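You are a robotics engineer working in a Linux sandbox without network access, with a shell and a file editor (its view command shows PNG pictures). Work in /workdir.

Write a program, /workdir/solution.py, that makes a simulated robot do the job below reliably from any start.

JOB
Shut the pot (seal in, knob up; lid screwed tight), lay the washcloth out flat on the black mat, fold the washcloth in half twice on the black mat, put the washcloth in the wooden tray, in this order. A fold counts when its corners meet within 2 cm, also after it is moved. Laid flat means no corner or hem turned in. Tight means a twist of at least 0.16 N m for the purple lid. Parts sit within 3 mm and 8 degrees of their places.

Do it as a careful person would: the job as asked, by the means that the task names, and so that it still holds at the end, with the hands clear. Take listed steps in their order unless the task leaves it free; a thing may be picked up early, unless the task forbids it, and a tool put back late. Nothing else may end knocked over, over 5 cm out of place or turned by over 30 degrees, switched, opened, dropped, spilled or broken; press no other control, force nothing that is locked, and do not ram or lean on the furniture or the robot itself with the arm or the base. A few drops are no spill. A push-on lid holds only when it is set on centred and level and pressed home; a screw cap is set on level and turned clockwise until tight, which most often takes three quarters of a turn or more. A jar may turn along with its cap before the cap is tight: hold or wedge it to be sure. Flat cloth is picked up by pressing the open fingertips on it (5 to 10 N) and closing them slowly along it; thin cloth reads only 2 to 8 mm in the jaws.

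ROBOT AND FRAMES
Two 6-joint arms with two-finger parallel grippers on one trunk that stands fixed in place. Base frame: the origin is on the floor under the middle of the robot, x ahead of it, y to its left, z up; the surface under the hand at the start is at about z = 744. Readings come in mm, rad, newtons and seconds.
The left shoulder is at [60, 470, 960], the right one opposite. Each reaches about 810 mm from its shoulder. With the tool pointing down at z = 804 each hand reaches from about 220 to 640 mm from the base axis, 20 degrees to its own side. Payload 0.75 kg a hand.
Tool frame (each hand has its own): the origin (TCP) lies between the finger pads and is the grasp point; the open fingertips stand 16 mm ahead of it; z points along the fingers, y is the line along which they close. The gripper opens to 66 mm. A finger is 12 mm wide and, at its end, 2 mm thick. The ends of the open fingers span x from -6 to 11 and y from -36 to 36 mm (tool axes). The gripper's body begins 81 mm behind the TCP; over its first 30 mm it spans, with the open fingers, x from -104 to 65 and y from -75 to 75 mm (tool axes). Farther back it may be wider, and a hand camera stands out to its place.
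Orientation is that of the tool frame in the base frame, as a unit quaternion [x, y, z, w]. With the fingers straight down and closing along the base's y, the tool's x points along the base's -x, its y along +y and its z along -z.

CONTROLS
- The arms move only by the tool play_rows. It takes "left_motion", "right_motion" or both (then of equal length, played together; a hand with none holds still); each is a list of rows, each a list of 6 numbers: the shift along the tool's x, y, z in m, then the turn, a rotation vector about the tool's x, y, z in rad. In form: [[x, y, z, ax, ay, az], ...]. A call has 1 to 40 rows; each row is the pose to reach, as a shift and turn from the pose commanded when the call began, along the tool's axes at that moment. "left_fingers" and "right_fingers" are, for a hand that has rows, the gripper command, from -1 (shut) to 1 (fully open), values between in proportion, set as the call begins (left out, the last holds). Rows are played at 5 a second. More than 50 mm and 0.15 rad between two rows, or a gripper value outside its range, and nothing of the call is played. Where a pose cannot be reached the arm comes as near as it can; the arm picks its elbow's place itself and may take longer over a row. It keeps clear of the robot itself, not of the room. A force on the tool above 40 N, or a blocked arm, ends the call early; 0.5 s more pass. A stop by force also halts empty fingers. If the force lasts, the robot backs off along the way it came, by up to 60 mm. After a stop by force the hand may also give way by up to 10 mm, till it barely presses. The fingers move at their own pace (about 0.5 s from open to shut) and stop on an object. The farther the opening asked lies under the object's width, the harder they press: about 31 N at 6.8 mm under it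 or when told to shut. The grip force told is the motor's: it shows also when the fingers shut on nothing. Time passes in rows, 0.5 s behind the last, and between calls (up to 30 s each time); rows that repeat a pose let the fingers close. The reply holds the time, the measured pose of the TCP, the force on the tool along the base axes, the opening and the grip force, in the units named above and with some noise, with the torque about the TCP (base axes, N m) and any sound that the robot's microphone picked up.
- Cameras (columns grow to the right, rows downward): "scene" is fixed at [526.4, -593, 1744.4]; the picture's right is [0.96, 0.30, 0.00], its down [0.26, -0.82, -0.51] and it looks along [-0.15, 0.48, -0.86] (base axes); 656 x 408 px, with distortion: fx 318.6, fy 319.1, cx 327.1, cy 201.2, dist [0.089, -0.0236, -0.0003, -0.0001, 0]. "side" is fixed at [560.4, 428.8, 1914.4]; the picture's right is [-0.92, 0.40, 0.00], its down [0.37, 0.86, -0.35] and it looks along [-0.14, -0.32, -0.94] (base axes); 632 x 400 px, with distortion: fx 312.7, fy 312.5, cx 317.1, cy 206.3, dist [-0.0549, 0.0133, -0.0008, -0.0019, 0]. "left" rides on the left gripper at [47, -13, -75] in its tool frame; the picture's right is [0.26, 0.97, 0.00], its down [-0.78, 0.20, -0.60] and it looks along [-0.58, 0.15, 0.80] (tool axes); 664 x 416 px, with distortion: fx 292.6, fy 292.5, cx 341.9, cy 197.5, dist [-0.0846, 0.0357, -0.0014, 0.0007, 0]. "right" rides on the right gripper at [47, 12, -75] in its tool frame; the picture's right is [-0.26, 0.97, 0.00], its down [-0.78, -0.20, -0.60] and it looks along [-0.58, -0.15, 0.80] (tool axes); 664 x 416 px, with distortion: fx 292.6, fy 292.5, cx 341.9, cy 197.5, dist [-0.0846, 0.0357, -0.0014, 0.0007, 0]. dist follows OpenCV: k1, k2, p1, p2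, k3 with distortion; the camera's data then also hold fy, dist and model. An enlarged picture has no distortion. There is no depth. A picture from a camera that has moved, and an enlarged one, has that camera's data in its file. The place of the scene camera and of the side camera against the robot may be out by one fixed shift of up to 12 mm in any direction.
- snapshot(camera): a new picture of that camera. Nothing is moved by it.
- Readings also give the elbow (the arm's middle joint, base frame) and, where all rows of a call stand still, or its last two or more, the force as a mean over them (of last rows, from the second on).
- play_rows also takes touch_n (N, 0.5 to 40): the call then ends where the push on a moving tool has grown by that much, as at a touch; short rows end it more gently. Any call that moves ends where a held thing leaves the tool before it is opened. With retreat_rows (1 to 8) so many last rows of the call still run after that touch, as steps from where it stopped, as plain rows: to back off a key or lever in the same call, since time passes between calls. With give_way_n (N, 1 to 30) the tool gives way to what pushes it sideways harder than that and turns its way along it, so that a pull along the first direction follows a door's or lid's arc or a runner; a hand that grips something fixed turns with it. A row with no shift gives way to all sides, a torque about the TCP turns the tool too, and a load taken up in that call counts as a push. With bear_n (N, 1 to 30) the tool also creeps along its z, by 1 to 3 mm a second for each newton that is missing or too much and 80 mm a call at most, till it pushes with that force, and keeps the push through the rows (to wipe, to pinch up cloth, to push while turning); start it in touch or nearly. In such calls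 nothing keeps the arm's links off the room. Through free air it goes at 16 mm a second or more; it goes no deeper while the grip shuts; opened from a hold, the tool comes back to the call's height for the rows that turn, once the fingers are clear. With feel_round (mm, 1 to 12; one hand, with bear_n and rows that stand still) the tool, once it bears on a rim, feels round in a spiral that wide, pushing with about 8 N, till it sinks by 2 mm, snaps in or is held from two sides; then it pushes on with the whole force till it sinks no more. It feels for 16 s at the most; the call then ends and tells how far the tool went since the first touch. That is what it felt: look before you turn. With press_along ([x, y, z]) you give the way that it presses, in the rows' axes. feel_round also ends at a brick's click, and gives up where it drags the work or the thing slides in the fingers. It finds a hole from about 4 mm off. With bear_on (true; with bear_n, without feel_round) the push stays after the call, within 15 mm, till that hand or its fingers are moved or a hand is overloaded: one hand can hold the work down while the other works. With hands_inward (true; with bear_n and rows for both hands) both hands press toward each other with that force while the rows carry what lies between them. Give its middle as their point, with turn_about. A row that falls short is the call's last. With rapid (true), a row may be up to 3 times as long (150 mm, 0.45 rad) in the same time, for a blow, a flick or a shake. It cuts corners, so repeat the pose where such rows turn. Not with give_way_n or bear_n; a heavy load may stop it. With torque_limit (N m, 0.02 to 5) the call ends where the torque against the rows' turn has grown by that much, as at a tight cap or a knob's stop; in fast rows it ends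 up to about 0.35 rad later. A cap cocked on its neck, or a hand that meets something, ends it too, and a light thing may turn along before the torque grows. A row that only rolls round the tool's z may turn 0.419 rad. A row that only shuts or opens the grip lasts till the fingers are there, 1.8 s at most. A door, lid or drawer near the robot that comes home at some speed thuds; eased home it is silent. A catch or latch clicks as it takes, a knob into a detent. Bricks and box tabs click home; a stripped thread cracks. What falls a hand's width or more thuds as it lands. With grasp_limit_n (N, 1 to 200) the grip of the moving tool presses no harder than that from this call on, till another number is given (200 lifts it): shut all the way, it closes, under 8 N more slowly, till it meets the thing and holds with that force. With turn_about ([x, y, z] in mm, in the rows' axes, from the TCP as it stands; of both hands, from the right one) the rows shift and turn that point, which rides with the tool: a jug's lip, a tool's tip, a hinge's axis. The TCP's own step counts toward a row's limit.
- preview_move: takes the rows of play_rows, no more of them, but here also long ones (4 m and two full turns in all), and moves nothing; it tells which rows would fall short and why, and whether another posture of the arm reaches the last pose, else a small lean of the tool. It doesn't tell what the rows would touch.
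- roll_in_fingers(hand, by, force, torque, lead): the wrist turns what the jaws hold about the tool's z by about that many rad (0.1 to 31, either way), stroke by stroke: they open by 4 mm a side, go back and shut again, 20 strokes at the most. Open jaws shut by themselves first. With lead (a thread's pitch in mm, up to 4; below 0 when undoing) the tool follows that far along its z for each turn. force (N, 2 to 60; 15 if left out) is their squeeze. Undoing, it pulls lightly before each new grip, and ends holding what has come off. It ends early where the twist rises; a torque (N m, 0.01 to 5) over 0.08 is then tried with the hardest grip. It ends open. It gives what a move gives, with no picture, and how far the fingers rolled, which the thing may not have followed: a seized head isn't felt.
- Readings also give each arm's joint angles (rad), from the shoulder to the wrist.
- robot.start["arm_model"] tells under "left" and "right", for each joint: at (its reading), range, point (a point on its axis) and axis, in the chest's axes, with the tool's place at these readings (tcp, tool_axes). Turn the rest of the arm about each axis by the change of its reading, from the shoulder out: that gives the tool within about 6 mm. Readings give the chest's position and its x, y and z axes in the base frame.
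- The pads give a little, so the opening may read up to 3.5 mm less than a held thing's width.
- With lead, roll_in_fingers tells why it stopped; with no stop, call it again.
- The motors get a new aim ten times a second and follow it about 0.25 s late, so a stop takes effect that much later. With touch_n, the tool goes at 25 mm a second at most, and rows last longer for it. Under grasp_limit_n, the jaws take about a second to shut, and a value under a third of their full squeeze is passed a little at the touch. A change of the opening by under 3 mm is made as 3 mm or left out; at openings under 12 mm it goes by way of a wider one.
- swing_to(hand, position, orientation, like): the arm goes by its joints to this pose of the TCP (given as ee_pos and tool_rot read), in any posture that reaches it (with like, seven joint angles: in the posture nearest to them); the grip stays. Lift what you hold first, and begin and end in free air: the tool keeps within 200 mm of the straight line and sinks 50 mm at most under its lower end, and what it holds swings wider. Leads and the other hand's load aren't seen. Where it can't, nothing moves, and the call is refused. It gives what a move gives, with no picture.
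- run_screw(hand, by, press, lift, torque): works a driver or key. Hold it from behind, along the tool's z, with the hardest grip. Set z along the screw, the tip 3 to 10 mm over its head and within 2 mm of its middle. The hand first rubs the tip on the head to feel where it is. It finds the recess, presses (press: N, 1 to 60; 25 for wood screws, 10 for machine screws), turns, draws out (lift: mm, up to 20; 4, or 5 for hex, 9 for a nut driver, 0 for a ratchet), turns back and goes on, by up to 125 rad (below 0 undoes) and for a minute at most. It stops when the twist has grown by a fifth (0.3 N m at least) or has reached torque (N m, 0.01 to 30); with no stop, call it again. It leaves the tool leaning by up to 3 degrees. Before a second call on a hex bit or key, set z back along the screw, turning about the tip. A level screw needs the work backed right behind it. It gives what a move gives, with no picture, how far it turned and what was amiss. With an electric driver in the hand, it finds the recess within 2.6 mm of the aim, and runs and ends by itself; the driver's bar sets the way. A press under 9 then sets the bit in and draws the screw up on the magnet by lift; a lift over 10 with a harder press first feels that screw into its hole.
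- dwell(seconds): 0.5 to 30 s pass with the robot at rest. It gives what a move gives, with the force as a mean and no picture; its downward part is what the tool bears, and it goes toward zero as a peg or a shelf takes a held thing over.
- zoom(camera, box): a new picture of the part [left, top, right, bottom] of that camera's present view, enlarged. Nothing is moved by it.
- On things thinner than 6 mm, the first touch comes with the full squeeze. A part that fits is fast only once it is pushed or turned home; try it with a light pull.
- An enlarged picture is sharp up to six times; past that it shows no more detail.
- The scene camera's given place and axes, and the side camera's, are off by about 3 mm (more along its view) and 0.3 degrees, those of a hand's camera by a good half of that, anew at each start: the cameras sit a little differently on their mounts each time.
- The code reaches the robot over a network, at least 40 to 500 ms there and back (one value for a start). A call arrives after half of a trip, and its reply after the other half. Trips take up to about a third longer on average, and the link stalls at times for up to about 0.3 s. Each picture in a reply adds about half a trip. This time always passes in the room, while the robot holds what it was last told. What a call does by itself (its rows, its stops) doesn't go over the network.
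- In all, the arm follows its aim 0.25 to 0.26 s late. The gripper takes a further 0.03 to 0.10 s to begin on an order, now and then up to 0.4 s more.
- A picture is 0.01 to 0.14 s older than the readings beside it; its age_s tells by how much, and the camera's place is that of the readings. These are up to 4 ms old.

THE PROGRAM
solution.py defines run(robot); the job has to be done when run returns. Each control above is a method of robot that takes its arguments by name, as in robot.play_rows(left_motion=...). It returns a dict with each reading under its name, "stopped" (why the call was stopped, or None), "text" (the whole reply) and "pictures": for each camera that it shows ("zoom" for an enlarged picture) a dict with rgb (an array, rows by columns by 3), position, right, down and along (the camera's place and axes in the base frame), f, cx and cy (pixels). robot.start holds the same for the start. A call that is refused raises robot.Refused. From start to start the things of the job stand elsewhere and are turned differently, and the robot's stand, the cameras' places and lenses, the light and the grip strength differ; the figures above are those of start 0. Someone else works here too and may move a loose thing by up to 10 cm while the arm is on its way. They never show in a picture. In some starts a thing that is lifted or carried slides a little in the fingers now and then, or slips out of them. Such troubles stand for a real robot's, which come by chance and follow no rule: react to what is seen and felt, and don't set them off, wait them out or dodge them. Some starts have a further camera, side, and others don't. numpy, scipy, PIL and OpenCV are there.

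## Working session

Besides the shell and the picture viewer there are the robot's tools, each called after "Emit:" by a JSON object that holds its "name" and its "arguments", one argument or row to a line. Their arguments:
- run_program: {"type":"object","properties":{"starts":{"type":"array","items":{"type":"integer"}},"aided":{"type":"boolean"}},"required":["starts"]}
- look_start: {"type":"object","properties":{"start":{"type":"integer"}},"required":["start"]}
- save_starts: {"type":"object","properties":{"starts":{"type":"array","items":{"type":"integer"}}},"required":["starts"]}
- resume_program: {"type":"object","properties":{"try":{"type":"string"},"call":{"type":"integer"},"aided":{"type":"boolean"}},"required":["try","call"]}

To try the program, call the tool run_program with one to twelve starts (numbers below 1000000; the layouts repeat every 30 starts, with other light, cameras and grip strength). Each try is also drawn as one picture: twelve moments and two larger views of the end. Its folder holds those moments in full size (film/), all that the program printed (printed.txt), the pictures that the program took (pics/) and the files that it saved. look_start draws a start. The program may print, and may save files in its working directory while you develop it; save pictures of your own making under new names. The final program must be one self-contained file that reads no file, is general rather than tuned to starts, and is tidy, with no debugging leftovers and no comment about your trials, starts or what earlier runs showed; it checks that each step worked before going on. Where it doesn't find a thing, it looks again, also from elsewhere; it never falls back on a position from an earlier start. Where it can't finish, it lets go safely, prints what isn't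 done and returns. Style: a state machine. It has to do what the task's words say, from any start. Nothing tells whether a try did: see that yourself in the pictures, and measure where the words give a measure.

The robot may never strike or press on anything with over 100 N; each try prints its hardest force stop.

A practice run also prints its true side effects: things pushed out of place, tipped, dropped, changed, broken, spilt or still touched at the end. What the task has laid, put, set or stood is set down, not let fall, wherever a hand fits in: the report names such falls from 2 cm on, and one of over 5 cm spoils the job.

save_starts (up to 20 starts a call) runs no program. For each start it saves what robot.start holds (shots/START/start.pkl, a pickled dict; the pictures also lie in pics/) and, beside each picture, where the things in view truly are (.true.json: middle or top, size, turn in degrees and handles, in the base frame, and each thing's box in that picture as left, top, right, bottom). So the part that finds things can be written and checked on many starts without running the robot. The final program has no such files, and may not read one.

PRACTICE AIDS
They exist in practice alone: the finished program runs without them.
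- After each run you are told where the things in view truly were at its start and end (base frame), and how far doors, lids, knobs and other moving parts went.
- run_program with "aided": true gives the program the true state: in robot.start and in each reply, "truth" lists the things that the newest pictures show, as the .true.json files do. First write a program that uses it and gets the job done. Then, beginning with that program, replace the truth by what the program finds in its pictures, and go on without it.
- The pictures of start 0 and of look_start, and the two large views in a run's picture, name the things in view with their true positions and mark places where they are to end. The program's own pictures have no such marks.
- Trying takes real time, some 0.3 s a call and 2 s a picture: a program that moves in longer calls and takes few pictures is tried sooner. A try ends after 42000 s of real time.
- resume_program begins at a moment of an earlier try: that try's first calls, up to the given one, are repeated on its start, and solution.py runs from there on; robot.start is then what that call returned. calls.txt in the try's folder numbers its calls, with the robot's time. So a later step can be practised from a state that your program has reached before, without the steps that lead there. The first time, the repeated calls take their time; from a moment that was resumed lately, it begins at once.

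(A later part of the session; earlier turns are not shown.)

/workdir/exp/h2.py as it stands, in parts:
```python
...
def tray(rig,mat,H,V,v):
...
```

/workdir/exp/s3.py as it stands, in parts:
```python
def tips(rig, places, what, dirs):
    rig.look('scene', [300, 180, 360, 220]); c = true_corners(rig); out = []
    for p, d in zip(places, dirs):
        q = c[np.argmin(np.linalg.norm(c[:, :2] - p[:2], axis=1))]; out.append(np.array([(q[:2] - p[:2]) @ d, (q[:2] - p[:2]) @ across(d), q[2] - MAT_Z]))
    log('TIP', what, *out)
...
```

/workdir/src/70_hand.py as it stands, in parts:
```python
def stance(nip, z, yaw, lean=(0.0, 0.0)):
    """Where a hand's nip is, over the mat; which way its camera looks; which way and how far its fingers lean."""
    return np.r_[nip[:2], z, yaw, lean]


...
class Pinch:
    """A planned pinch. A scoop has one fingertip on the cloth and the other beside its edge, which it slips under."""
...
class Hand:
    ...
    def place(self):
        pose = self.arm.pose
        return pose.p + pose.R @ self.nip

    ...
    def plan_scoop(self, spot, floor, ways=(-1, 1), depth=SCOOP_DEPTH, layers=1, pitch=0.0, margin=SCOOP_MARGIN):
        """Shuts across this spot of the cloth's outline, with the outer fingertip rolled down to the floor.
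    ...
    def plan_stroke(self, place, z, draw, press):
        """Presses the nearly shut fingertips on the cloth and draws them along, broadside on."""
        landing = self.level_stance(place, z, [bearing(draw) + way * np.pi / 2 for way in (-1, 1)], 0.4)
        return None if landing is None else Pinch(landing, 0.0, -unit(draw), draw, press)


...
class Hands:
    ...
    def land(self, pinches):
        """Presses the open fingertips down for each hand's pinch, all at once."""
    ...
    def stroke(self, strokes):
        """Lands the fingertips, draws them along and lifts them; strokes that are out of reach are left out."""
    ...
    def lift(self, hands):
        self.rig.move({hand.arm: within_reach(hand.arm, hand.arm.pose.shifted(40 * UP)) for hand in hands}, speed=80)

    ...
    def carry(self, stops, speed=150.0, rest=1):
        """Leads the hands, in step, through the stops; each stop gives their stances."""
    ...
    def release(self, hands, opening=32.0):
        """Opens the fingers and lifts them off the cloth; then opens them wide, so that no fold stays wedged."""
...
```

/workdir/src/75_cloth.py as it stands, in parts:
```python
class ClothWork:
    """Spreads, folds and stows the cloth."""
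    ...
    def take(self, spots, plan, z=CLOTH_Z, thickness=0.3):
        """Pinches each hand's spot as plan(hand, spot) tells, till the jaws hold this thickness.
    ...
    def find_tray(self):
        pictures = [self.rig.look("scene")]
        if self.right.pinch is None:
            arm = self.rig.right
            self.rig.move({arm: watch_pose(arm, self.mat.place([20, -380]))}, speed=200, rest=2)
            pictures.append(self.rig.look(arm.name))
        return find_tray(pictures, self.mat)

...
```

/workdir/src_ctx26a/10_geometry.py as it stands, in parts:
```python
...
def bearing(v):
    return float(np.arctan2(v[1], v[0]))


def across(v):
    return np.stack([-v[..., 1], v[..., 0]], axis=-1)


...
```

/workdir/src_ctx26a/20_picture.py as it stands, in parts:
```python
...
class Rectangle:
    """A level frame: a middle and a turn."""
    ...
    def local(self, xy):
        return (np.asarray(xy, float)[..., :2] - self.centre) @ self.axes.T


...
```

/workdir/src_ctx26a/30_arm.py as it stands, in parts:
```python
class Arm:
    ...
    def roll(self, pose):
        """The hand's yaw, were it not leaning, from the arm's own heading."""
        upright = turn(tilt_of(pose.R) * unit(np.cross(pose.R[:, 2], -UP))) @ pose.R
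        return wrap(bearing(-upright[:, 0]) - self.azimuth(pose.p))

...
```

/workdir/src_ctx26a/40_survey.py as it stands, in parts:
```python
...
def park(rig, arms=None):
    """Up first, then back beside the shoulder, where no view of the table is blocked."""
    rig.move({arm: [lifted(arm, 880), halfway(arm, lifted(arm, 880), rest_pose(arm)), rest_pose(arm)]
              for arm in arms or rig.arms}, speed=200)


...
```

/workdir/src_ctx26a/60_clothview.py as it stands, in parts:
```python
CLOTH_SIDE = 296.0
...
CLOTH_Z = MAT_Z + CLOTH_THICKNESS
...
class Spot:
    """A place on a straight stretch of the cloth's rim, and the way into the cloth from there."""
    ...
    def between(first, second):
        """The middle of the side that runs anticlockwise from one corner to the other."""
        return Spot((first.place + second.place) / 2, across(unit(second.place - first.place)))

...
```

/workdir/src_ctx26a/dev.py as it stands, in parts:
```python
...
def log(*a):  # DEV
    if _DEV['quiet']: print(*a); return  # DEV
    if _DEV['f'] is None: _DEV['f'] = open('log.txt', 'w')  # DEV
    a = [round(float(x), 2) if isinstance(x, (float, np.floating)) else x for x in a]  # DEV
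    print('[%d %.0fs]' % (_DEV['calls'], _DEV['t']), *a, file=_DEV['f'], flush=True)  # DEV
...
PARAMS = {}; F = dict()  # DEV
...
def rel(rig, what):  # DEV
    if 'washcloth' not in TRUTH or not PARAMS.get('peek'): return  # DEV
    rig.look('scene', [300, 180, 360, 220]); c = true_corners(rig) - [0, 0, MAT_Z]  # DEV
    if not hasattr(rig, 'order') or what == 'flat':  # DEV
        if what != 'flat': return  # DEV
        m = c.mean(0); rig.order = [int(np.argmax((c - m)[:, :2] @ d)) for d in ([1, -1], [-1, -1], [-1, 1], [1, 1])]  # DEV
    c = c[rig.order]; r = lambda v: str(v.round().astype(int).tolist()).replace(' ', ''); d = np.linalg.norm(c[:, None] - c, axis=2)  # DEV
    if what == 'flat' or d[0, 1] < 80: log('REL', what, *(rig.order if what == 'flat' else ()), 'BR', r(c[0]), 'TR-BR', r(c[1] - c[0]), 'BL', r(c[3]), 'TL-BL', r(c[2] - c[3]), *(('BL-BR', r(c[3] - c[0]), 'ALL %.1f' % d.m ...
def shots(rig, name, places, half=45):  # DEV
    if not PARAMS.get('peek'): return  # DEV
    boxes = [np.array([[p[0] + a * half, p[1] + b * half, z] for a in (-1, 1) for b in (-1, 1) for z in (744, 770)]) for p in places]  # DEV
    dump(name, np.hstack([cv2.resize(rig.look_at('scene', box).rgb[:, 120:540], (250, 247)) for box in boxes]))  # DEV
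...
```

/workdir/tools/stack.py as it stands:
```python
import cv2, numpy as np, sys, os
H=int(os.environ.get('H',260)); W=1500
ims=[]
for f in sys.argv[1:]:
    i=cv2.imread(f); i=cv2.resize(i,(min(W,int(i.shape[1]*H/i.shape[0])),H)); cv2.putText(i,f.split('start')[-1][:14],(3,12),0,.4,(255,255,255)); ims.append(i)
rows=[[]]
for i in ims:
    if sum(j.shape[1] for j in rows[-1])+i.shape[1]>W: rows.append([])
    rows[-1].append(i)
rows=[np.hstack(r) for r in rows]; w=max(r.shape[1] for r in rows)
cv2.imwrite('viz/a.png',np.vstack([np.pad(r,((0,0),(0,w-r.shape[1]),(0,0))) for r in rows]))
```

```bash
cd /workdir && ls runs/234_start175 runs/234_start191 | grep stow; cat > exp/a2.py <<'EOF'
P = PARAMS.get
def take_fold(self):
    def plan(hand, spot):
        pinch = hand.plan_scoop(spot, 0.0, (-1,), P('depth', 16), P('layers', 2), margin=P('margin', 9))
        if pinch is not None:
            pinch.press, pinch.follow = P('press', 3.5), P('follow', 9.0)
        return pinch
    spot = Spot.between(self.sheet.near_right, self.sheet.far_right)
    spot.place = spot.place + P('side', 0) * across(spot.inward)
    corner = Rectangle(self.sheet.far_left.place, bearing(spot.inward) - self.LEFTWARDS)
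    landing = stance(corner.place([-60, -35]), 5.0, corner.yaw, [0.2, -0.55] @ corner.axes)
    try:
        self.hands.land({self.left: Pinch(landing, 0.0, spot.inward, P('pull', 14) * spot.inward, 3.0)})
        rel(self.rig, "pulled")
        shots(self.rig, 'fold', [self.sheet.near_right.place, self.sheet.far_right.place])
        return self.take({self.right: spot}, plan, CLOTH_Z + 3, 0.3)[self.right]
    finally:
        self.hands.lift([self.left])
        park(self.rig, [self.rig.left])
ClothWork.take_fold = take_fold
def pat(self):
    hand, corner = self.right, Rectangle(self.sheet.far_left.place, self.tips.yaw)
    self.hands.stroke({hand: hand.plan_stroke(corner.place([-17, -16]), 7.0, -P('pat', 15) * corner.axes[1], P('patf', 3.0))})
ClothWork.pat = pat
EOF
cat > tools/a2.sh <<'EOF'
for d in $(ls -d runs/* | awk -F/ -v a=$1 'substr($2,1,3)>=a'); do f=$d/log.txt; [ -f $f ] || continue
echo $d $(grep VAR $f | cut -d' ' -f5-) $(grep "shut right" $f | cut -d' ' -f7- | sed 's/roll.*//') $(grep TROUBLE $f | cut -d' ' -f4-) $(grep -o "stroked.*" $f | grep -o "by [^]]*")
grep -E "REL (clamped|stowed)" $f | cut -d' ' -f4,7- | sed 's/BL \[[^]]*\] TL/TL/; s/^/    /'
done
EOF
./mk 'peek=1,keep=0,halt_at=("find_cloth",),halt_trouble=("stow","pat"),queue=1' exp/a2.py
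echo "['235', dict(side=40), dict(side=40), dict(side=58)]" > queue.txt
```

```text
ck_208_stow.pkl
ck_243_stow.pkl
ck_600_stow.pkl
```

Emit:
{"name": "resume_program", "arguments": {
  "try": "234_start175",
  "call": 208,
  "aided": true
}}

```text
start 175: the program ran to its end; ended at 434 s after 49 calls; force stops 0; side effects: none; picture: runs/235_start175/film.png
truly, at the start (base frame, mm): body butter pot middle [305.0, 290.0, 766.0], turned 112.0 degrees; white seal middle [452.0, 281.0, 746.0], turned -134.0 degrees; purple lid middle [493.0, 537.0, 750.0], turned 129.0 degrees; washcloth middle [597.0, 357.0, 758.0], its own corners [[633.0, 369.0, 745.0], [647.0, 262.0, 755.0], [536.0, 333.0, 742.0], [540.0, 493.0, 742.0]], 34% lying open; black mat top [540.0, 0.0, 744.0], turned -90.0 degrees; cloth tray top [560.0, -387.0, 746.0], turned -90.0 degrees
truly, at the end (base frame, mm): body butter pot middle [305.0, 290.0, 766.0], turned 112.0 degrees; white seal middle [452.0, 281.0, 746.0], turned -134.0 degrees; purple lid middle [493.0, 537.0, 750.0], turned 129.0 degrees; washcloth middle [531.0, -398.0, 751.0], its own corners [[590.0, -330.0, 747.0], [595.0, -315.0, 752.0], [594.0, -314.0, 747.0], [590.0, -330.0, 748.0]], 27% lying open; black mat top [540.0, 0.0, 744.0], turned -90.0 degrees; cloth tray top [560.0, -387.0, 746.0], turned -90.0 degrees; wooden tray middle [560.0, -387.0, 754.0], turned -90.0 degrees
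Done.
```

Emit:
{"name": "resume_program", "arguments": {
  "try": "234_start191",
  "call": 243,
  "aided": true
}}

```text
start 191: the program ran to its end; ended at 552 s after 49 calls; force stops 0; side effects: none; picture: runs/236_start191/film.png
truly, at the start (base frame, mm): body butter pot middle [298.0, 301.0, 766.0], turned -161.0 degrees; white seal middle [233.0, 428.0, 746.0], turned 97.0 degrees; purple lid middle [333.0, 467.0, 750.0], turned -138.0 degrees; washcloth middle [534.0, 377.0, 756.0], its own corners [[569.0, 379.0, 746.0], [573.0, 287.0, 741.0], [475.0, 414.0, 741.0], [500.0, 529.0, 744.0]], 29% lying open; black mat top [440.0, 0.0, 744.0], turned -90.0 degrees; cloth tray top [498.0, -369.0, 746.0], turned -84.0 degrees
truly, at the end (base frame, mm): body butter pot middle [298.0, 301.0, 766.0], turned -161.0 degrees; white seal middle [233.0, 428.0, 746.0], turned 97.0 degrees; purple lid middle [333.0, 467.0, 750.0], turned -138.0 degrees; washcloth middle [472.0, -382.0, 750.0], its own corners [[519.0, -297.0, 747.0], [520.0, -296.0, 749.0], [521.0, -295.0, 751.0], [529.0, -306.0, 747.0]], 26% lying open; black mat top [440.0, 0.0, 744.0], turned -90.0 degrees; cloth tray top [498.0, -369.0, 746.0], turned -84.0 degrees; wooden tray middle [498.0, -369.0, 754.0], turned -84.0 degrees
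Done.
```

```bash
cd /workdir; sh tools/a2.sh 235; python3 tools/stack.py runs/23[56]_*/d*_{fold,peek}.jpg $(for d in runs/23[56]_*; do ls $d/d*_view.jpg | tail -1; done)
```

```text
runs/235_start175 {'side': 40} 2.7 moved [10.1 18.3 6.9] by [ 1.9 -7.1 1.9
    clamped TR-BR [-3,4,1] TL-BL [-1,0,-2] BL-BR [0,23,2] ALL 23.1 xy 23.0
    stowed TR-BR [0,0,2] TL-BL [-2,0,-5] BL-BR [5,16,5] ALL 17.5 xy 16.8
    stowed TR-BR [0,0,1] TL-BL [-1,1,-5] BL-BR [5,15,5] ALL 16.6 xy 16.5
runs/236_start191 {'side': 40} 4.7 moved [ 4.9 12.5 1.1] by [ 1.2 -11.1 -0.2
    clamped TR-BR [-12,13,0] TL-BL [2,-6,-2] BL-BR [-12,17,3] ALL 21.0 xy 20.8
    stowed TR-BR [-11,9,0] TL-BL [-1,-1,-2] BL-BR [-9,11,4] ALL 14.8 xy 14.2
    stowed TR-BR [-10,9,0] TL-BL [-1,-1,-2] BL-BR [-8,11,4] ALL 14.2 xy 13.6
```

View /workdir/viz/a.png

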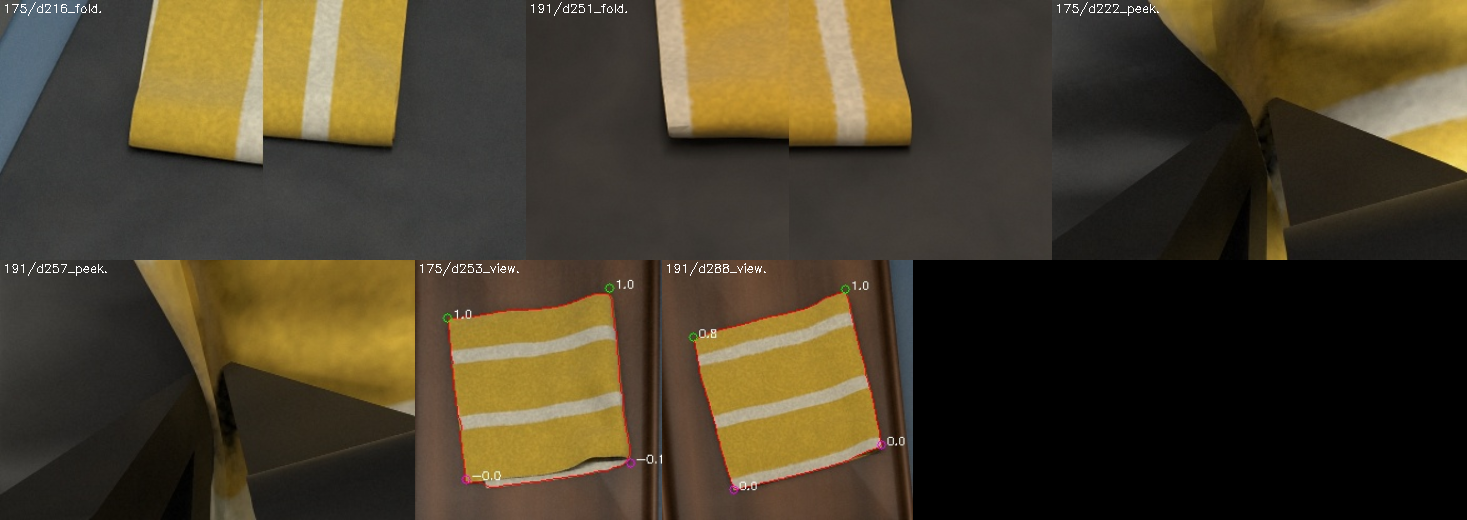

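```bash
cd /workdir
cat >> exp/a2.py <<'EOF'
def stow(self):
    hand, hands = self.right, self.hands
    self.tray = self.find_tray()
    spot = self.take_fold()
    rel(self.rig, "clamped")
    first = hand.stance
    def at(back, z, lean=0.0):
        along = np.clip(self.tray.local(first[:2])[0] + P('side', 0), -45, 45) - P('side', 0)
        return {hand: stance(self.tray.place([along, back + 3 - CLOTH_SIDE / 4]), z, self.tray.yaw + P('dyaw', 0), lean * self.tray.axes[1])}
    hands.carry([{hand: first + np.r_[-out * spot.inward, z, 0, 0, 0]} for out, z in ((5, 15), (40, 42))], 80)
    hands.carry([at(205, 66), at(130, 66)], 90)
    hands.carry([at(90, 56), at(35, 35, P('lean', 0) * .7), at(0, 12, P('lean', 0))], 90, rest=2)
    hands.release([hand], 24)
ClothWork.stow = stow
EOF
./mk 'peek=1,keep=0,halt_at=("find_cloth","pat"),halt_trouble=("stow","pat"),queue=1' exp/a2.py
echo "['237', dict(side=25,lean=.6), dict(side=25,lean=.6), dict(side=40,pull=10,lean=.6), dict(side=40,pull=10,lean=.6), dict(side=55), dict(side=55)]" > queue.txt; ls runs | tail -3
```

```text
234_start191
235_start175
236_start191
```

Emit:
{"name": "resume_program", "arguments": {
  "try": "234_start175",
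  "call": 208,
  "aided": true
}}

```text
start 175: the program ran to its end; ended at 411 s after 32 calls; force stops 0; side effects: none; picture: runs/237_start175/film.png
truly, at the start (base frame, mm): body butter pot middle [305.0, 290.0, 766.0], turned 112.0 degrees; white seal middle [452.0, 281.0, 746.0], turned -134.0 degrees; purple lid middle [493.0, 537.0, 750.0], turned 129.0 degrees; washcloth middle [597.0, 357.0, 758.0], its own corners [[633.0, 369.0, 745.0], [647.0, 262.0, 755.0], [536.0, 333.0, 742.0], [540.0, 493.0, 742.0]], 34% lying open; black mat top [540.0, 0.0, 744.0], turned -90.0 degrees; cloth tray top [560.0, -387.0, 746.0], turned -90.0 degrees
truly, at the end (base frame, mm): body butter pot middle [305.0, 290.0, 766.0], turned 112.0 degrees; white seal middle [452.0, 281.0, 746.0], turned -134.0 degrees; purple lid middle [493.0, 537.0, 750.0], turned 129.0 degrees; washcloth middle [504.0, -390.0, 751.0], its own corners [[564.0, -323.0, 747.0], [576.0, -317.0, 748.0], [570.0, -302.0, 747.0], [563.0, -321.0, 748.0]], 28% lying open; black mat top [540.0, 0.0, 744.0], turned -90.0 degrees; cloth tray top [560.0, -389.0, 746.0], turned -90.0 degrees
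```

Emit:
{"name": "resume_program", "arguments": {
  "try": "234_start191",
  "call": 243,
  "aided": true
}}

```text
start 191: the program ran to its end; ended at 527 s after 32 calls; force stops 0; side effects: none; picture: runs/238_start191/film.png
truly, at the start (base frame, mm): body butter pot middle [298.0, 301.0, 766.0], turned -161.0 degrees; white seal middle [233.0, 428.0, 746.0], turned 97.0 degrees; purple lid middle [333.0, 467.0, 750.0], turned -138.0 degrees; washcloth middle [534.0, 377.0, 756.0], its own corners [[569.0, 379.0, 746.0], [573.0, 287.0, 741.0], [475.0, 414.0, 741.0], [500.0, 529.0, 744.0]], 29% lying open; black mat top [440.0, 0.0, 744.0], turned -90.0 degrees; cloth tray top [498.0, -369.0, 746.0], turned -84.0 degrees
truly, at the end (base frame, mm): body butter pot middle [298.0, 301.0, 766.0], turned -161.0 degrees; white seal middle [233.0, 428.0, 746.0], turned 97.0 degrees; purple lid middle [333.0, 467.0, 750.0], turned -138.0 degrees; washcloth middle [459.0, -377.0, 750.0], its own corners [[513.0, -295.0, 748.0], [515.0, -295.0, 749.0], [517.0, -296.0, 751.0], [520.0, -301.0, 747.0]], 26% lying open; black mat top [440.0, 0.0, 744.0], turned -90.0 degrees; cloth tray top [499.0, -371.0, 746.0], turned -84.0 degrees
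```

Emit:
{"name": "resume_program", "arguments": {
  "try": "234_start175",
  "call": 208,
  "aided": true
}}

```text
start 175: the program ran to its end; ended at 411 s after 32 calls; force stops 0; side effects: none; picture: runs/239_start175/film.png
truly, at the start (base frame, mm): body butter pot middle [305.0, 290.0, 766.0], turned 112.0 degrees; white seal middle [452.0, 281.0, 746.0], turned -134.0 degrees; purple lid middle [493.0, 537.0, 750.0], turned 129.0 degrees; washcloth middle [597.0, 357.0, 758.0], its own corners [[633.0, 369.0, 745.0], [647.0, 262.0, 755.0], [536.0, 333.0, 742.0], [540.0, 493.0, 742.0]], 34% lying open; black mat top [540.0, 0.0, 744.0], turned -90.0 degrees; cloth tray top [560.0, -387.0, 746.0], turned -90.0 degrees
truly, at the end (base frame, mm): body butter pot middle [305.0, 290.0, 766.0], turned 112.0 degrees; white seal middle [452.0, 281.0, 746.0], turned -134.0 degrees; purple lid middle [493.0, 537.0, 750.0], turned 129.0 degrees; washcloth middle [506.0, -392.0, 750.0], its own corners [[569.0, -321.0, 747.0], [576.0, -316.0, 753.0], [573.0, -315.0, 748.0], [567.0, -318.0, 748.0]], 26% lying open; black mat top [540.0, 0.0, 744.0], turned -90.0 degrees; cloth tray top [560.0, -390.0, 746.0], turned -90.0 degrees
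```

Emit:
{"name": "resume_program", "arguments": {
  "try": "234_start191",
  "call": 243,
  "aided": true
}}

```text
start 191: the program ran to its end; ended at 526 s after 32 calls; force stops 0; side effects: none; picture: runs/240_start191/film.png
truly, at the start (base frame, mm): body butter pot middle [298.0, 301.0, 766.0], turned -161.0 degrees; white seal middle [233.0, 428.0, 746.0], turned 97.0 degrees; purple lid middle [333.0, 467.0, 750.0], turned -138.0 degrees; washcloth middle [534.0, 377.0, 756.0], its own corners [[569.0, 379.0, 746.0], [573.0, 287.0, 741.0], [475.0, 414.0, 741.0], [500.0, 529.0, 744.0]], 29% lying open; black mat top [440.0, 0.0, 744.0], turned -90.0 degrees; cloth tray top [498.0, -369.0, 746.0], turned -84.0 degrees
truly, at the end (base frame, mm): body butter pot middle [298.0, 301.0, 766.0], turned -161.0 degrees; white seal middle [233.0, 428.0, 746.0], turned 97.0 degrees; purple lid middle [333.0, 467.0, 750.0], turned -138.0 degrees; washcloth middle [456.0, -375.0, 750.0], its own corners [[506.0, -291.0, 747.0], [508.0, -291.0, 749.0], [510.0, -292.0, 751.0], [515.0, -299.0, 747.0]], 26% lying open; black mat top [440.0, 0.0, 744.0], turned -90.0 degrees; cloth tray top [498.0, -371.0, 746.0], turned -84.0 degrees
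```

Emit:
{"name": "resume_program", "arguments": {
  "try": "234_start175",
  "call": 208,
  "aided": true
}}

```text
start 175: the program ran to its end; ended at 410 s after 32 calls; force stops 0; side effects: none; picture: runs/241_start175/film.png
truly, at the start (base frame, mm): body butter pot middle [305.0, 290.0, 766.0], turned 112.0 degrees; white seal middle [452.0, 281.0, 746.0], turned -134.0 degrees; purple lid middle [493.0, 537.0, 750.0], turned 129.0 degrees; washcloth middle [597.0, 357.0, 758.0], its own corners [[633.0, 369.0, 745.0], [647.0, 262.0, 755.0], [536.0, 333.0, 742.0], [540.0, 493.0, 742.0]], 34% lying open; black mat top [540.0, 0.0, 744.0], turned -90.0 degrees; cloth tray top [560.0, -387.0, 746.0], turned -90.0 degrees
truly, at the end (base frame, mm): body butter pot middle [305.0, 290.0, 766.0], turned 112.0 degrees; white seal middle [452.0, 281.0, 746.0], turned -134.0 degrees; purple lid middle [493.0, 537.0, 750.0], turned 129.0 degrees; washcloth middle [493.0, -387.0, 750.0], its own corners [[548.0, -319.0, 747.0], [545.0, -289.0, 749.0], [545.0, -289.0, 747.0], [543.0, -314.0, 747.0]], 28% lying open; black mat top [540.0, 0.0, 744.0], turned -90.0 degrees; cloth tray top [560.0, -387.0, 746.0], turned -90.0 degrees
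```

Emit:
{"name": "resume_program", "arguments": {
  "try": "234_start191",
  "call": 243,
  "aided": true
}}

```text
start 191: the program ran to its end; ended at 527 s after 32 calls; force stops 0; side effects: none; picture: runs/242_start191/film.png
truly, at the start (base frame, mm): body butter pot middle [298.0, 301.0, 766.0], turned -161.0 degrees; white seal middle [233.0, 428.0, 746.0], turned 97.0 degrees; purple lid middle [333.0, 467.0, 750.0], turned -138.0 degrees; washcloth middle [534.0, 377.0, 756.0], its own corners [[569.0, 379.0, 746.0], [573.0, 287.0, 741.0], [475.0, 414.0, 741.0], [500.0, 529.0, 744.0]], 29% lying open; black mat top [440.0, 0.0, 744.0], turned -90.0 degrees; cloth tray top [498.0, -369.0, 746.0], turned -84.0 degrees
truly, at the end (base frame, mm): body butter pot middle [298.0, 301.0, 766.0], turned -161.0 degrees; white seal middle [233.0, 428.0, 746.0], turned 97.0 degrees; purple lid middle [333.0, 467.0, 750.0], turned -138.0 degrees; washcloth middle [447.0, -370.0, 750.0], its own corners [[485.0, -280.0, 747.0], [486.0, -279.0, 749.0], [485.0, -278.0, 752.0], [496.0, -288.0, 747.0]], 26% lying open; black mat top [440.0, 0.0, 744.0], turned -90.0 degrees; cloth tray top [498.0, -369.0, 746.0], turned -84.0 degrees
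```

```bash
cd /workdir; sh tools/a2.sh 235; python3 tools/stack.py $(for d in runs/23[789]_* runs/24[012]_*; do ls $d/d*_view.jpg | tail -1; done)
```

```text
runs/235_start175 {'side': 40} 2.7 moved [10.1 18.3 6.9] by [ 1.9 -7.1 1.9
    clamped TR-BR [-3,4,1] TL-BL [-1,0,-2] BL-BR [0,23,2] ALL 23.1 xy 23.0
    stowed TR-BR [0,0,2] TL-BL [-2,0,-5] BL-BR [5,16,5] ALL 17.5 xy 16.8
    stowed TR-BR [0,0,1] TL-BL [-1,1,-5] BL-BR [5,15,5] ALL 16.6 xy 16.5
runs/236_start191 {'side': 40} 4.7 moved [ 4.9 12.5 1.1] by [ 1.2 -11.1 -0.2
    clamped TR-BR [-12,13,0] TL-BL [2,-6,-2] BL-BR [-12,17,3] ALL 21.0 xy 20.8
    stowed TR-BR [-11,9,0] TL-BL [-1,-1,-2] BL-BR [-9,11,4] ALL 14.8 xy 14.2
    stowed TR-BR [-10,9,0] TL-BL [-1,-1,-2] BL-BR [-8,11,4] ALL 14.2 xy 13.6
runs/237_start175 {'side': 25, 'lean': 0.6} 2.1 moved [ 8.3 15. 4.6]
    clamped TR-BR [-2,3,1] TL-BL [-4,4,-2] BL-BR [4,19,2] ALL 23.0 xy 23.0
    stowed TR-BR [-1,2,1] TL-BL [-6,15,-1] BL-BR [12,6,1] ALL 21.8 xy 21.8
runs/238_start191 {'side': 25, 'lean': 0.6} 4.8 moved [ 5.4 11.9 1.3]
    clamped TR-BR [-11,10,0] TL-BL [2,-7,-1] BL-BR [-10,16,2] ALL 19.0 xy 18.9
    stowed TR-BR [-7,6,1] TL-BL [-2,1,-2] BL-BR [-3,5,4] ALL 9.3 xy 9.2
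runs/239_start175 {'side': 40, 'pull': 10, 'lean': 0.6} 3.6 moved [12.1 15.6 5.6]
    clamped TR-BR [-3,5,0] TL-BL [-2,0,-3] BL-BR [2,20,3] ALL 20.3 xy 20.1
    stowed TR-BR [-2,3,1] TL-BL [-3,1,-5] BL-BR [7,5,6] ALL 10.5 xy 9.2
runs/240_start191 {'side': 40, 'pull': 10, 'lean': 0.6} 5.0 moved [ 4. 11.6 0.6]
    clamped TR-BR [-10,9,0] TL-BL [2,-6,-2] BL-BR [-10,14,3] ALL 17.5 xy 17.2
    stowed TR-BR [-9,8,0] TL-BL [-2,1,-2] BL-BR [-5,7,4] ALL 12.0 xy 12.0
runs/241_start175 {'side': 55} 3.9 moved [ 3.7 16.2 5. ]
    clamped TR-BR [-4,6,0] TL-BL [-1,2,-2] BL-BR [-2,23,2] ALL 25.2 xy 25.2
    stowed TR-BR [-5,5,0] TL-BL [0,0,-2] BL-BR [-3,30,2] ALL 30.2 xy 30.1
runs/242_start191 {'side': 55} 4.5 moved [ 6.7 12.2 0.7]
    clamped TR-BR [-12,13,0] TL-BL [2,-4,-2] BL-BR [-11,17,3] ALL 20.5 xy 20.2
    stowed TR-BR [-11,8,0] TL-BL [1,-1,-3] BL-BR [-11,10,5] ALL 15.7 xy 14.9
```

View /workdir/viz/a.png

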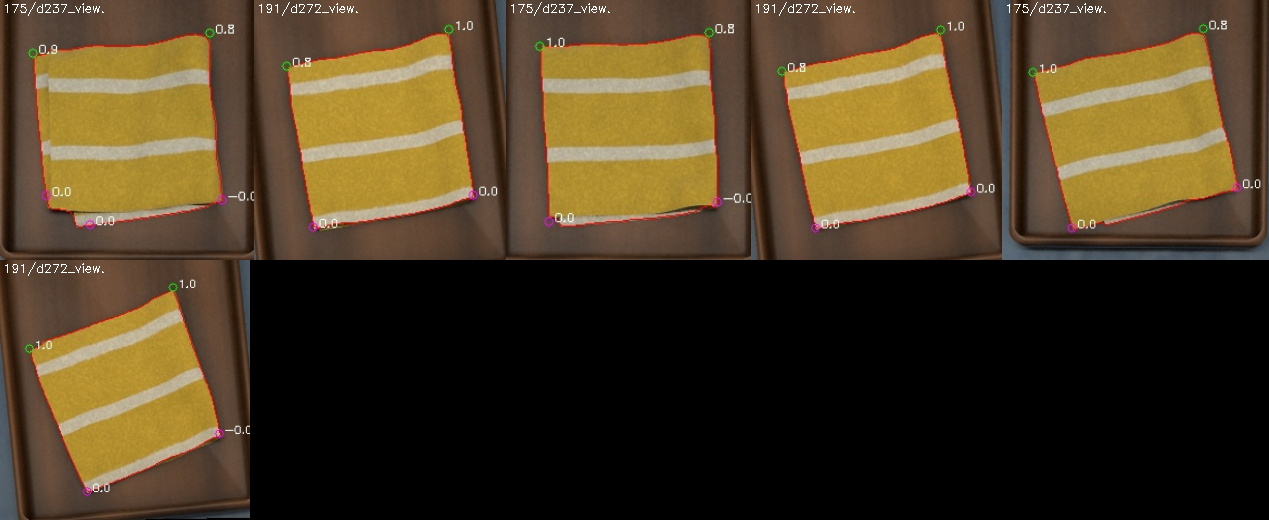

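```bash
cd /workdir && ls && wc -l src/*.py && cat src/90_main.py && cat exp/a2.py
```

```text
__pycache__
build
exp
lg
mk
old
pics
queue.txt
rl
runs
sh
shots
show
solution.py
src
src_ctx11
src_ctx13
src_ctx15
src_ctx16
src_ctx18
src_ctx19
src_ctx20a
src_ctx20b
src_ctx21a
src_ctx22a
src_ctx22b
src_ctx24
src_ctx24b
src_ctx25
src_ctx25b
src_ctx26a
src_ctx8
start0
tools
v
viz
   115 src/10_geometry.py
   198 src/20_picture.py
   325 src/30_arm.py
    81 src/40_survey.py
    90 src/50_rounds.py
   249 src/55_pot.py
   280 src/60_clothview.py
    33 src/62_tray.py
   298 src/70_hand.py
   528 src/75_cloth.py
   187 src/90_main.py
   146 src/dev.py
  2530 total
class Job:
    """The state machine. Each state does one step, checks it and returns the next state."""

    STEPS = ("shut the pot", "lay the washcloth flat", "fold the washcloth twice", "put the washcloth in the tray")
    # For each state: how often it may be entered, and the state to go on with after trouble in it.
    STATES = {
        "survey": (3, "survey"),
        "look_into_pot": (14, "look_into_pot"),
        "insert_seal": (5, "look_into_pot"),
        "press_seal": (10, "look_into_pot"),
        "centre_seal": (4, "look_into_pot"),
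        "set_lid_on": (5, "set_lid_on"),
        "turn_lid": (10, "turn_lid"),
        "find_cloth": (20, "find_cloth"),
        "judge_cloth": (60, "find_cloth"),
        "groom": (20, "find_cloth"),
        "trail": (16, "find_cloth"),
        "stretch": (12, "find_cloth"),
        "lay": (12, "find_cloth"),
        "fold_once": (6, "find_cloth"),
        "fold_twice": (6, "find_cloth"),
        "stow": (6, "find_cloth"),
        "pat": (6, "find_cloth"),
    }

    def __init__(self, robot):
        self.rig = Rig(robot)
        self.pot = self.cloth = None
        self.entered = dict.fromkeys(self.STATES, 0)
        self.steps_done = 0
        self.seal_is_out = True
        self.lid_turned = 0.0
        self.mends = self.grooms = 0

    def run(self, state="survey"):
        while state is not None and self.entered[state] < self.STATES[state][0]:
            enter_state(self, state)  # DEV
            self.entered[state] += 1
            try:
                state = getattr(self, state)()
            except SETBACKS as trouble:
                print(f"{state}: {trouble}")
                note_trouble(self, state, trouble)  # DEV
                self.let_go()
                state = self.STATES[state][1]
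        self.let_go(withdraw=True)
        left = self.STEPS[self.steps_done:]
        print("Not done: " + "; ".join(left) if left else "Done.")

    def let_go(self, withdraw=False):
        """Sets down what the hands hold, and with withdraw takes them clear of the table."""
        try:
            if self.cloth is not None:
                self.cloth.hands.set_down(self.cloth.mat)
            elif self.pot is not None:
                self.pot.put_back()
            if withdraw:
                park(self.rig)
        except SETBACKS as trouble:
            print(f"letting go: {trouble}")

    def survey(self):
        rig = self.rig
        mat = find_mat(rig.first["scene"])
        if mat is None:
            park(rig)
            mat = find_mat(rig.look("scene"))
        if mat is None:
            raise Trouble("the mat was not found")
        note_mat(rig, mat)  # DEV
        if not calibrate_arms(rig, mat):
            raise Trouble("the hands' cameras do not agree on the mat")
        park(rig)
        walls = table_ends([rig.first["scene"], rig.look("scene")], mat) + [5, 22]
        log("walls", walls - mat.centre)  # DEV
        for arm in rig.arms:
            arm.walls = walls
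        self.pot = PotWork(rig, mat)
        if PARAMS.get("skip_pot"): return skip_pot(self)  # DEV
        return "look_into_pot"

    def look_into_pot(self):
        return "insert_seal" if self.pot.find_open_pot() or self.seal_is_out else "press_seal"

    def insert_seal(self):
        self.seal_is_out = False
        self.pot.insert_seal()
        return "look_into_pot"

    def press_seal(self):
        """A seal that is not home is pressed again crosswise, and if that does not help it is centred anew."""
        presses = self.entered["press_seal"]
        depth = self.pot.press_seal(presses - 1)
        self.seal_is_out = depth > 7.5
        if not self.seal_is_out and depth > 2.5:
            return "set_lid_on"
        if self.seal_is_out or presses % 3:
            raise Trouble("the seal is not home")
        return "centre_seal"

    def centre_seal(self):
        self.pot.find_open_pot()
        self.pot.centre_seal(self.entered["centre_seal"])
        return "look_into_pot"

    def set_lid_on(self):
        self.pot.find_pot(POT)
        self.pot.set_lid_on()
        return "turn_lid"

    def turn_lid(self):
        turned, resisted = self.pot.turn_lid()
        self.lid_turned += turned
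        if not resisted or self.lid_turned < 1.5 * np.pi:
            return "turn_lid"
        self.steps_done = 1
        self.cloth = ClothWork(self.rig, self.pot.mat, self.pot.hover(CAPPED_POT, self.pot.pot))
        return "find_cloth"

    def find_cloth(self):
        self.steps_done = 1
        self.cloth.look()
        return "judge_cloth"

    def judge_cloth(self):
        """Picks the least that will get the cloth flat: stroking it, laying it again by a hem, or starting afresh."""
        cloth = self.cloth
        if cloth.lies_flat(self.grooms > 0, self.entered["lay"]):
            self.steps_done = 2
            return "fold_once"
        if cloth.lies_spread and self.grooms < 2:
            return "groom"
        self.mends += 1
        if self.mends <= 2 and cloth.sheet.share > 0.45 and cloth.take_hem(likeliest=self.mends == 1):
            return "lay"
        return "trail"

    def groom(self):
        self.grooms += 1
        self.cloth.groom()
        return "judge_cloth"

    def trail(self):
        self.mends = 0
        self.cloth.pick_up()
        if self.cloth.trail():
            return "stretch"
        self.let_go()
        return "find_cloth"

    def stretch(self):
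        self.cloth.stretch()
        self.cloth.take_neighbour()
        return "lay"

    def lay(self):
        self.grooms = 0
        self.cloth.lay()
        return "judge_cloth"

    def fold_once(self):
        """Every folding leaves creases, so a later one is judged a little less strictly."""
        self.mends = 0
        self.cloth.leeway = 1.5 * max(self.entered["fold_once"] - 2, 0)
        self.cloth.fold_once()
        return "fold_twice"

    def fold_twice(self):
        self.cloth.fold_twice()
        self.steps_done = 3
        return "stow"

    def stow(self):
        self.cloth.stow()
        self.cloth.look_into_tray()
        return "pat"

    def pat(self):
        self.cloth.pat()
        self.cloth.look_into_tray()
        self.steps_done = 4
        return None


def run(robot):
    return dev_run(robot)  # DEV
    Job(robot).run()
P = PARAMS.get
def take_fold(self):
    def plan(hand, spot):
        pinch = hand.plan_scoop(spot, 0.0, (-1,), P('depth', 16), P('layers', 2), margin=P('margin', 9))
        if pinch is not None:
            pinch.press, pinch.follow = P('press', 3.5), P('follow', 9.0)
        return pinch
    spot = Spot.between(self.sheet.near_right, self.sheet.far_right)
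    spot.place = spot.place + P('side', 0) * across(spot.inward)
    corner = Rectangle(self.sheet.far_left.place, bearing(spot.inward) - self.LEFTWARDS)
    landing = stance(corner.place([-60, -35]), 5.0, corner.yaw, [0.2, -0.55] @ corner.axes)
    try:
        self.hands.land({self.left: Pinch(landing, 0.0, spot.inward, P('pull', 14) * spot.inward, 3.0)})
        rel(self.rig, "pulled")
        shots(self.rig, 'fold', [self.sheet.near_right.place, self.sheet.far_right.place])
        return self.take({self.right: spot}, plan, CLOTH_Z + 3, 0.3)[self.right]
    finally:
        self.hands.lift([self.left])
        park(self.rig, [self.rig.left])
ClothWork.take_fold = take_fold
def pat(self):
    hand, corner = self.right, Rectangle(self.sheet.far_left.place, self.tips.yaw)
    self.hands.stroke({hand: hand.plan_stroke(corner.place([-17, -16]), 7.0, -P('pat', 15) * corner.axes[1], P('patf', 3.0))})
ClothWork.pat = pat
def stow(self):
    hand, hands = self.right, self.hands
    self.tray = self.find_tray()
    spot = self.take_fold()
    rel(self.rig, "clamped")
    first = hand.stance
    def at(back, z, lean=0.0):
        along = np.clip(self.tray.local(first[:2])[0] + P('side', 0), -45, 45) - P('side', 0)
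        return {hand: stance(self.tray.place([along, back + 3 - CLOTH_SIDE / 4]), z, self.tray.yaw + P('dyaw', 0), lean * self.tray.axes[1])}
    hands.carry([{hand: first + np.r_[-out * spot.inward, z, 0, 0, 0]} for out, z in ((5, 15), (40, 42))], 80)
    hands.carry([at(205, 66), at(130, 66)], 90)
    hands.carry([at(90, 56), at(35, 35, P('lean', 0) * .7), at(0, 12, P('lean', 0))], 90, rest=2)
    hands.release([hand], 24)
ClothWork.stow = stow
```

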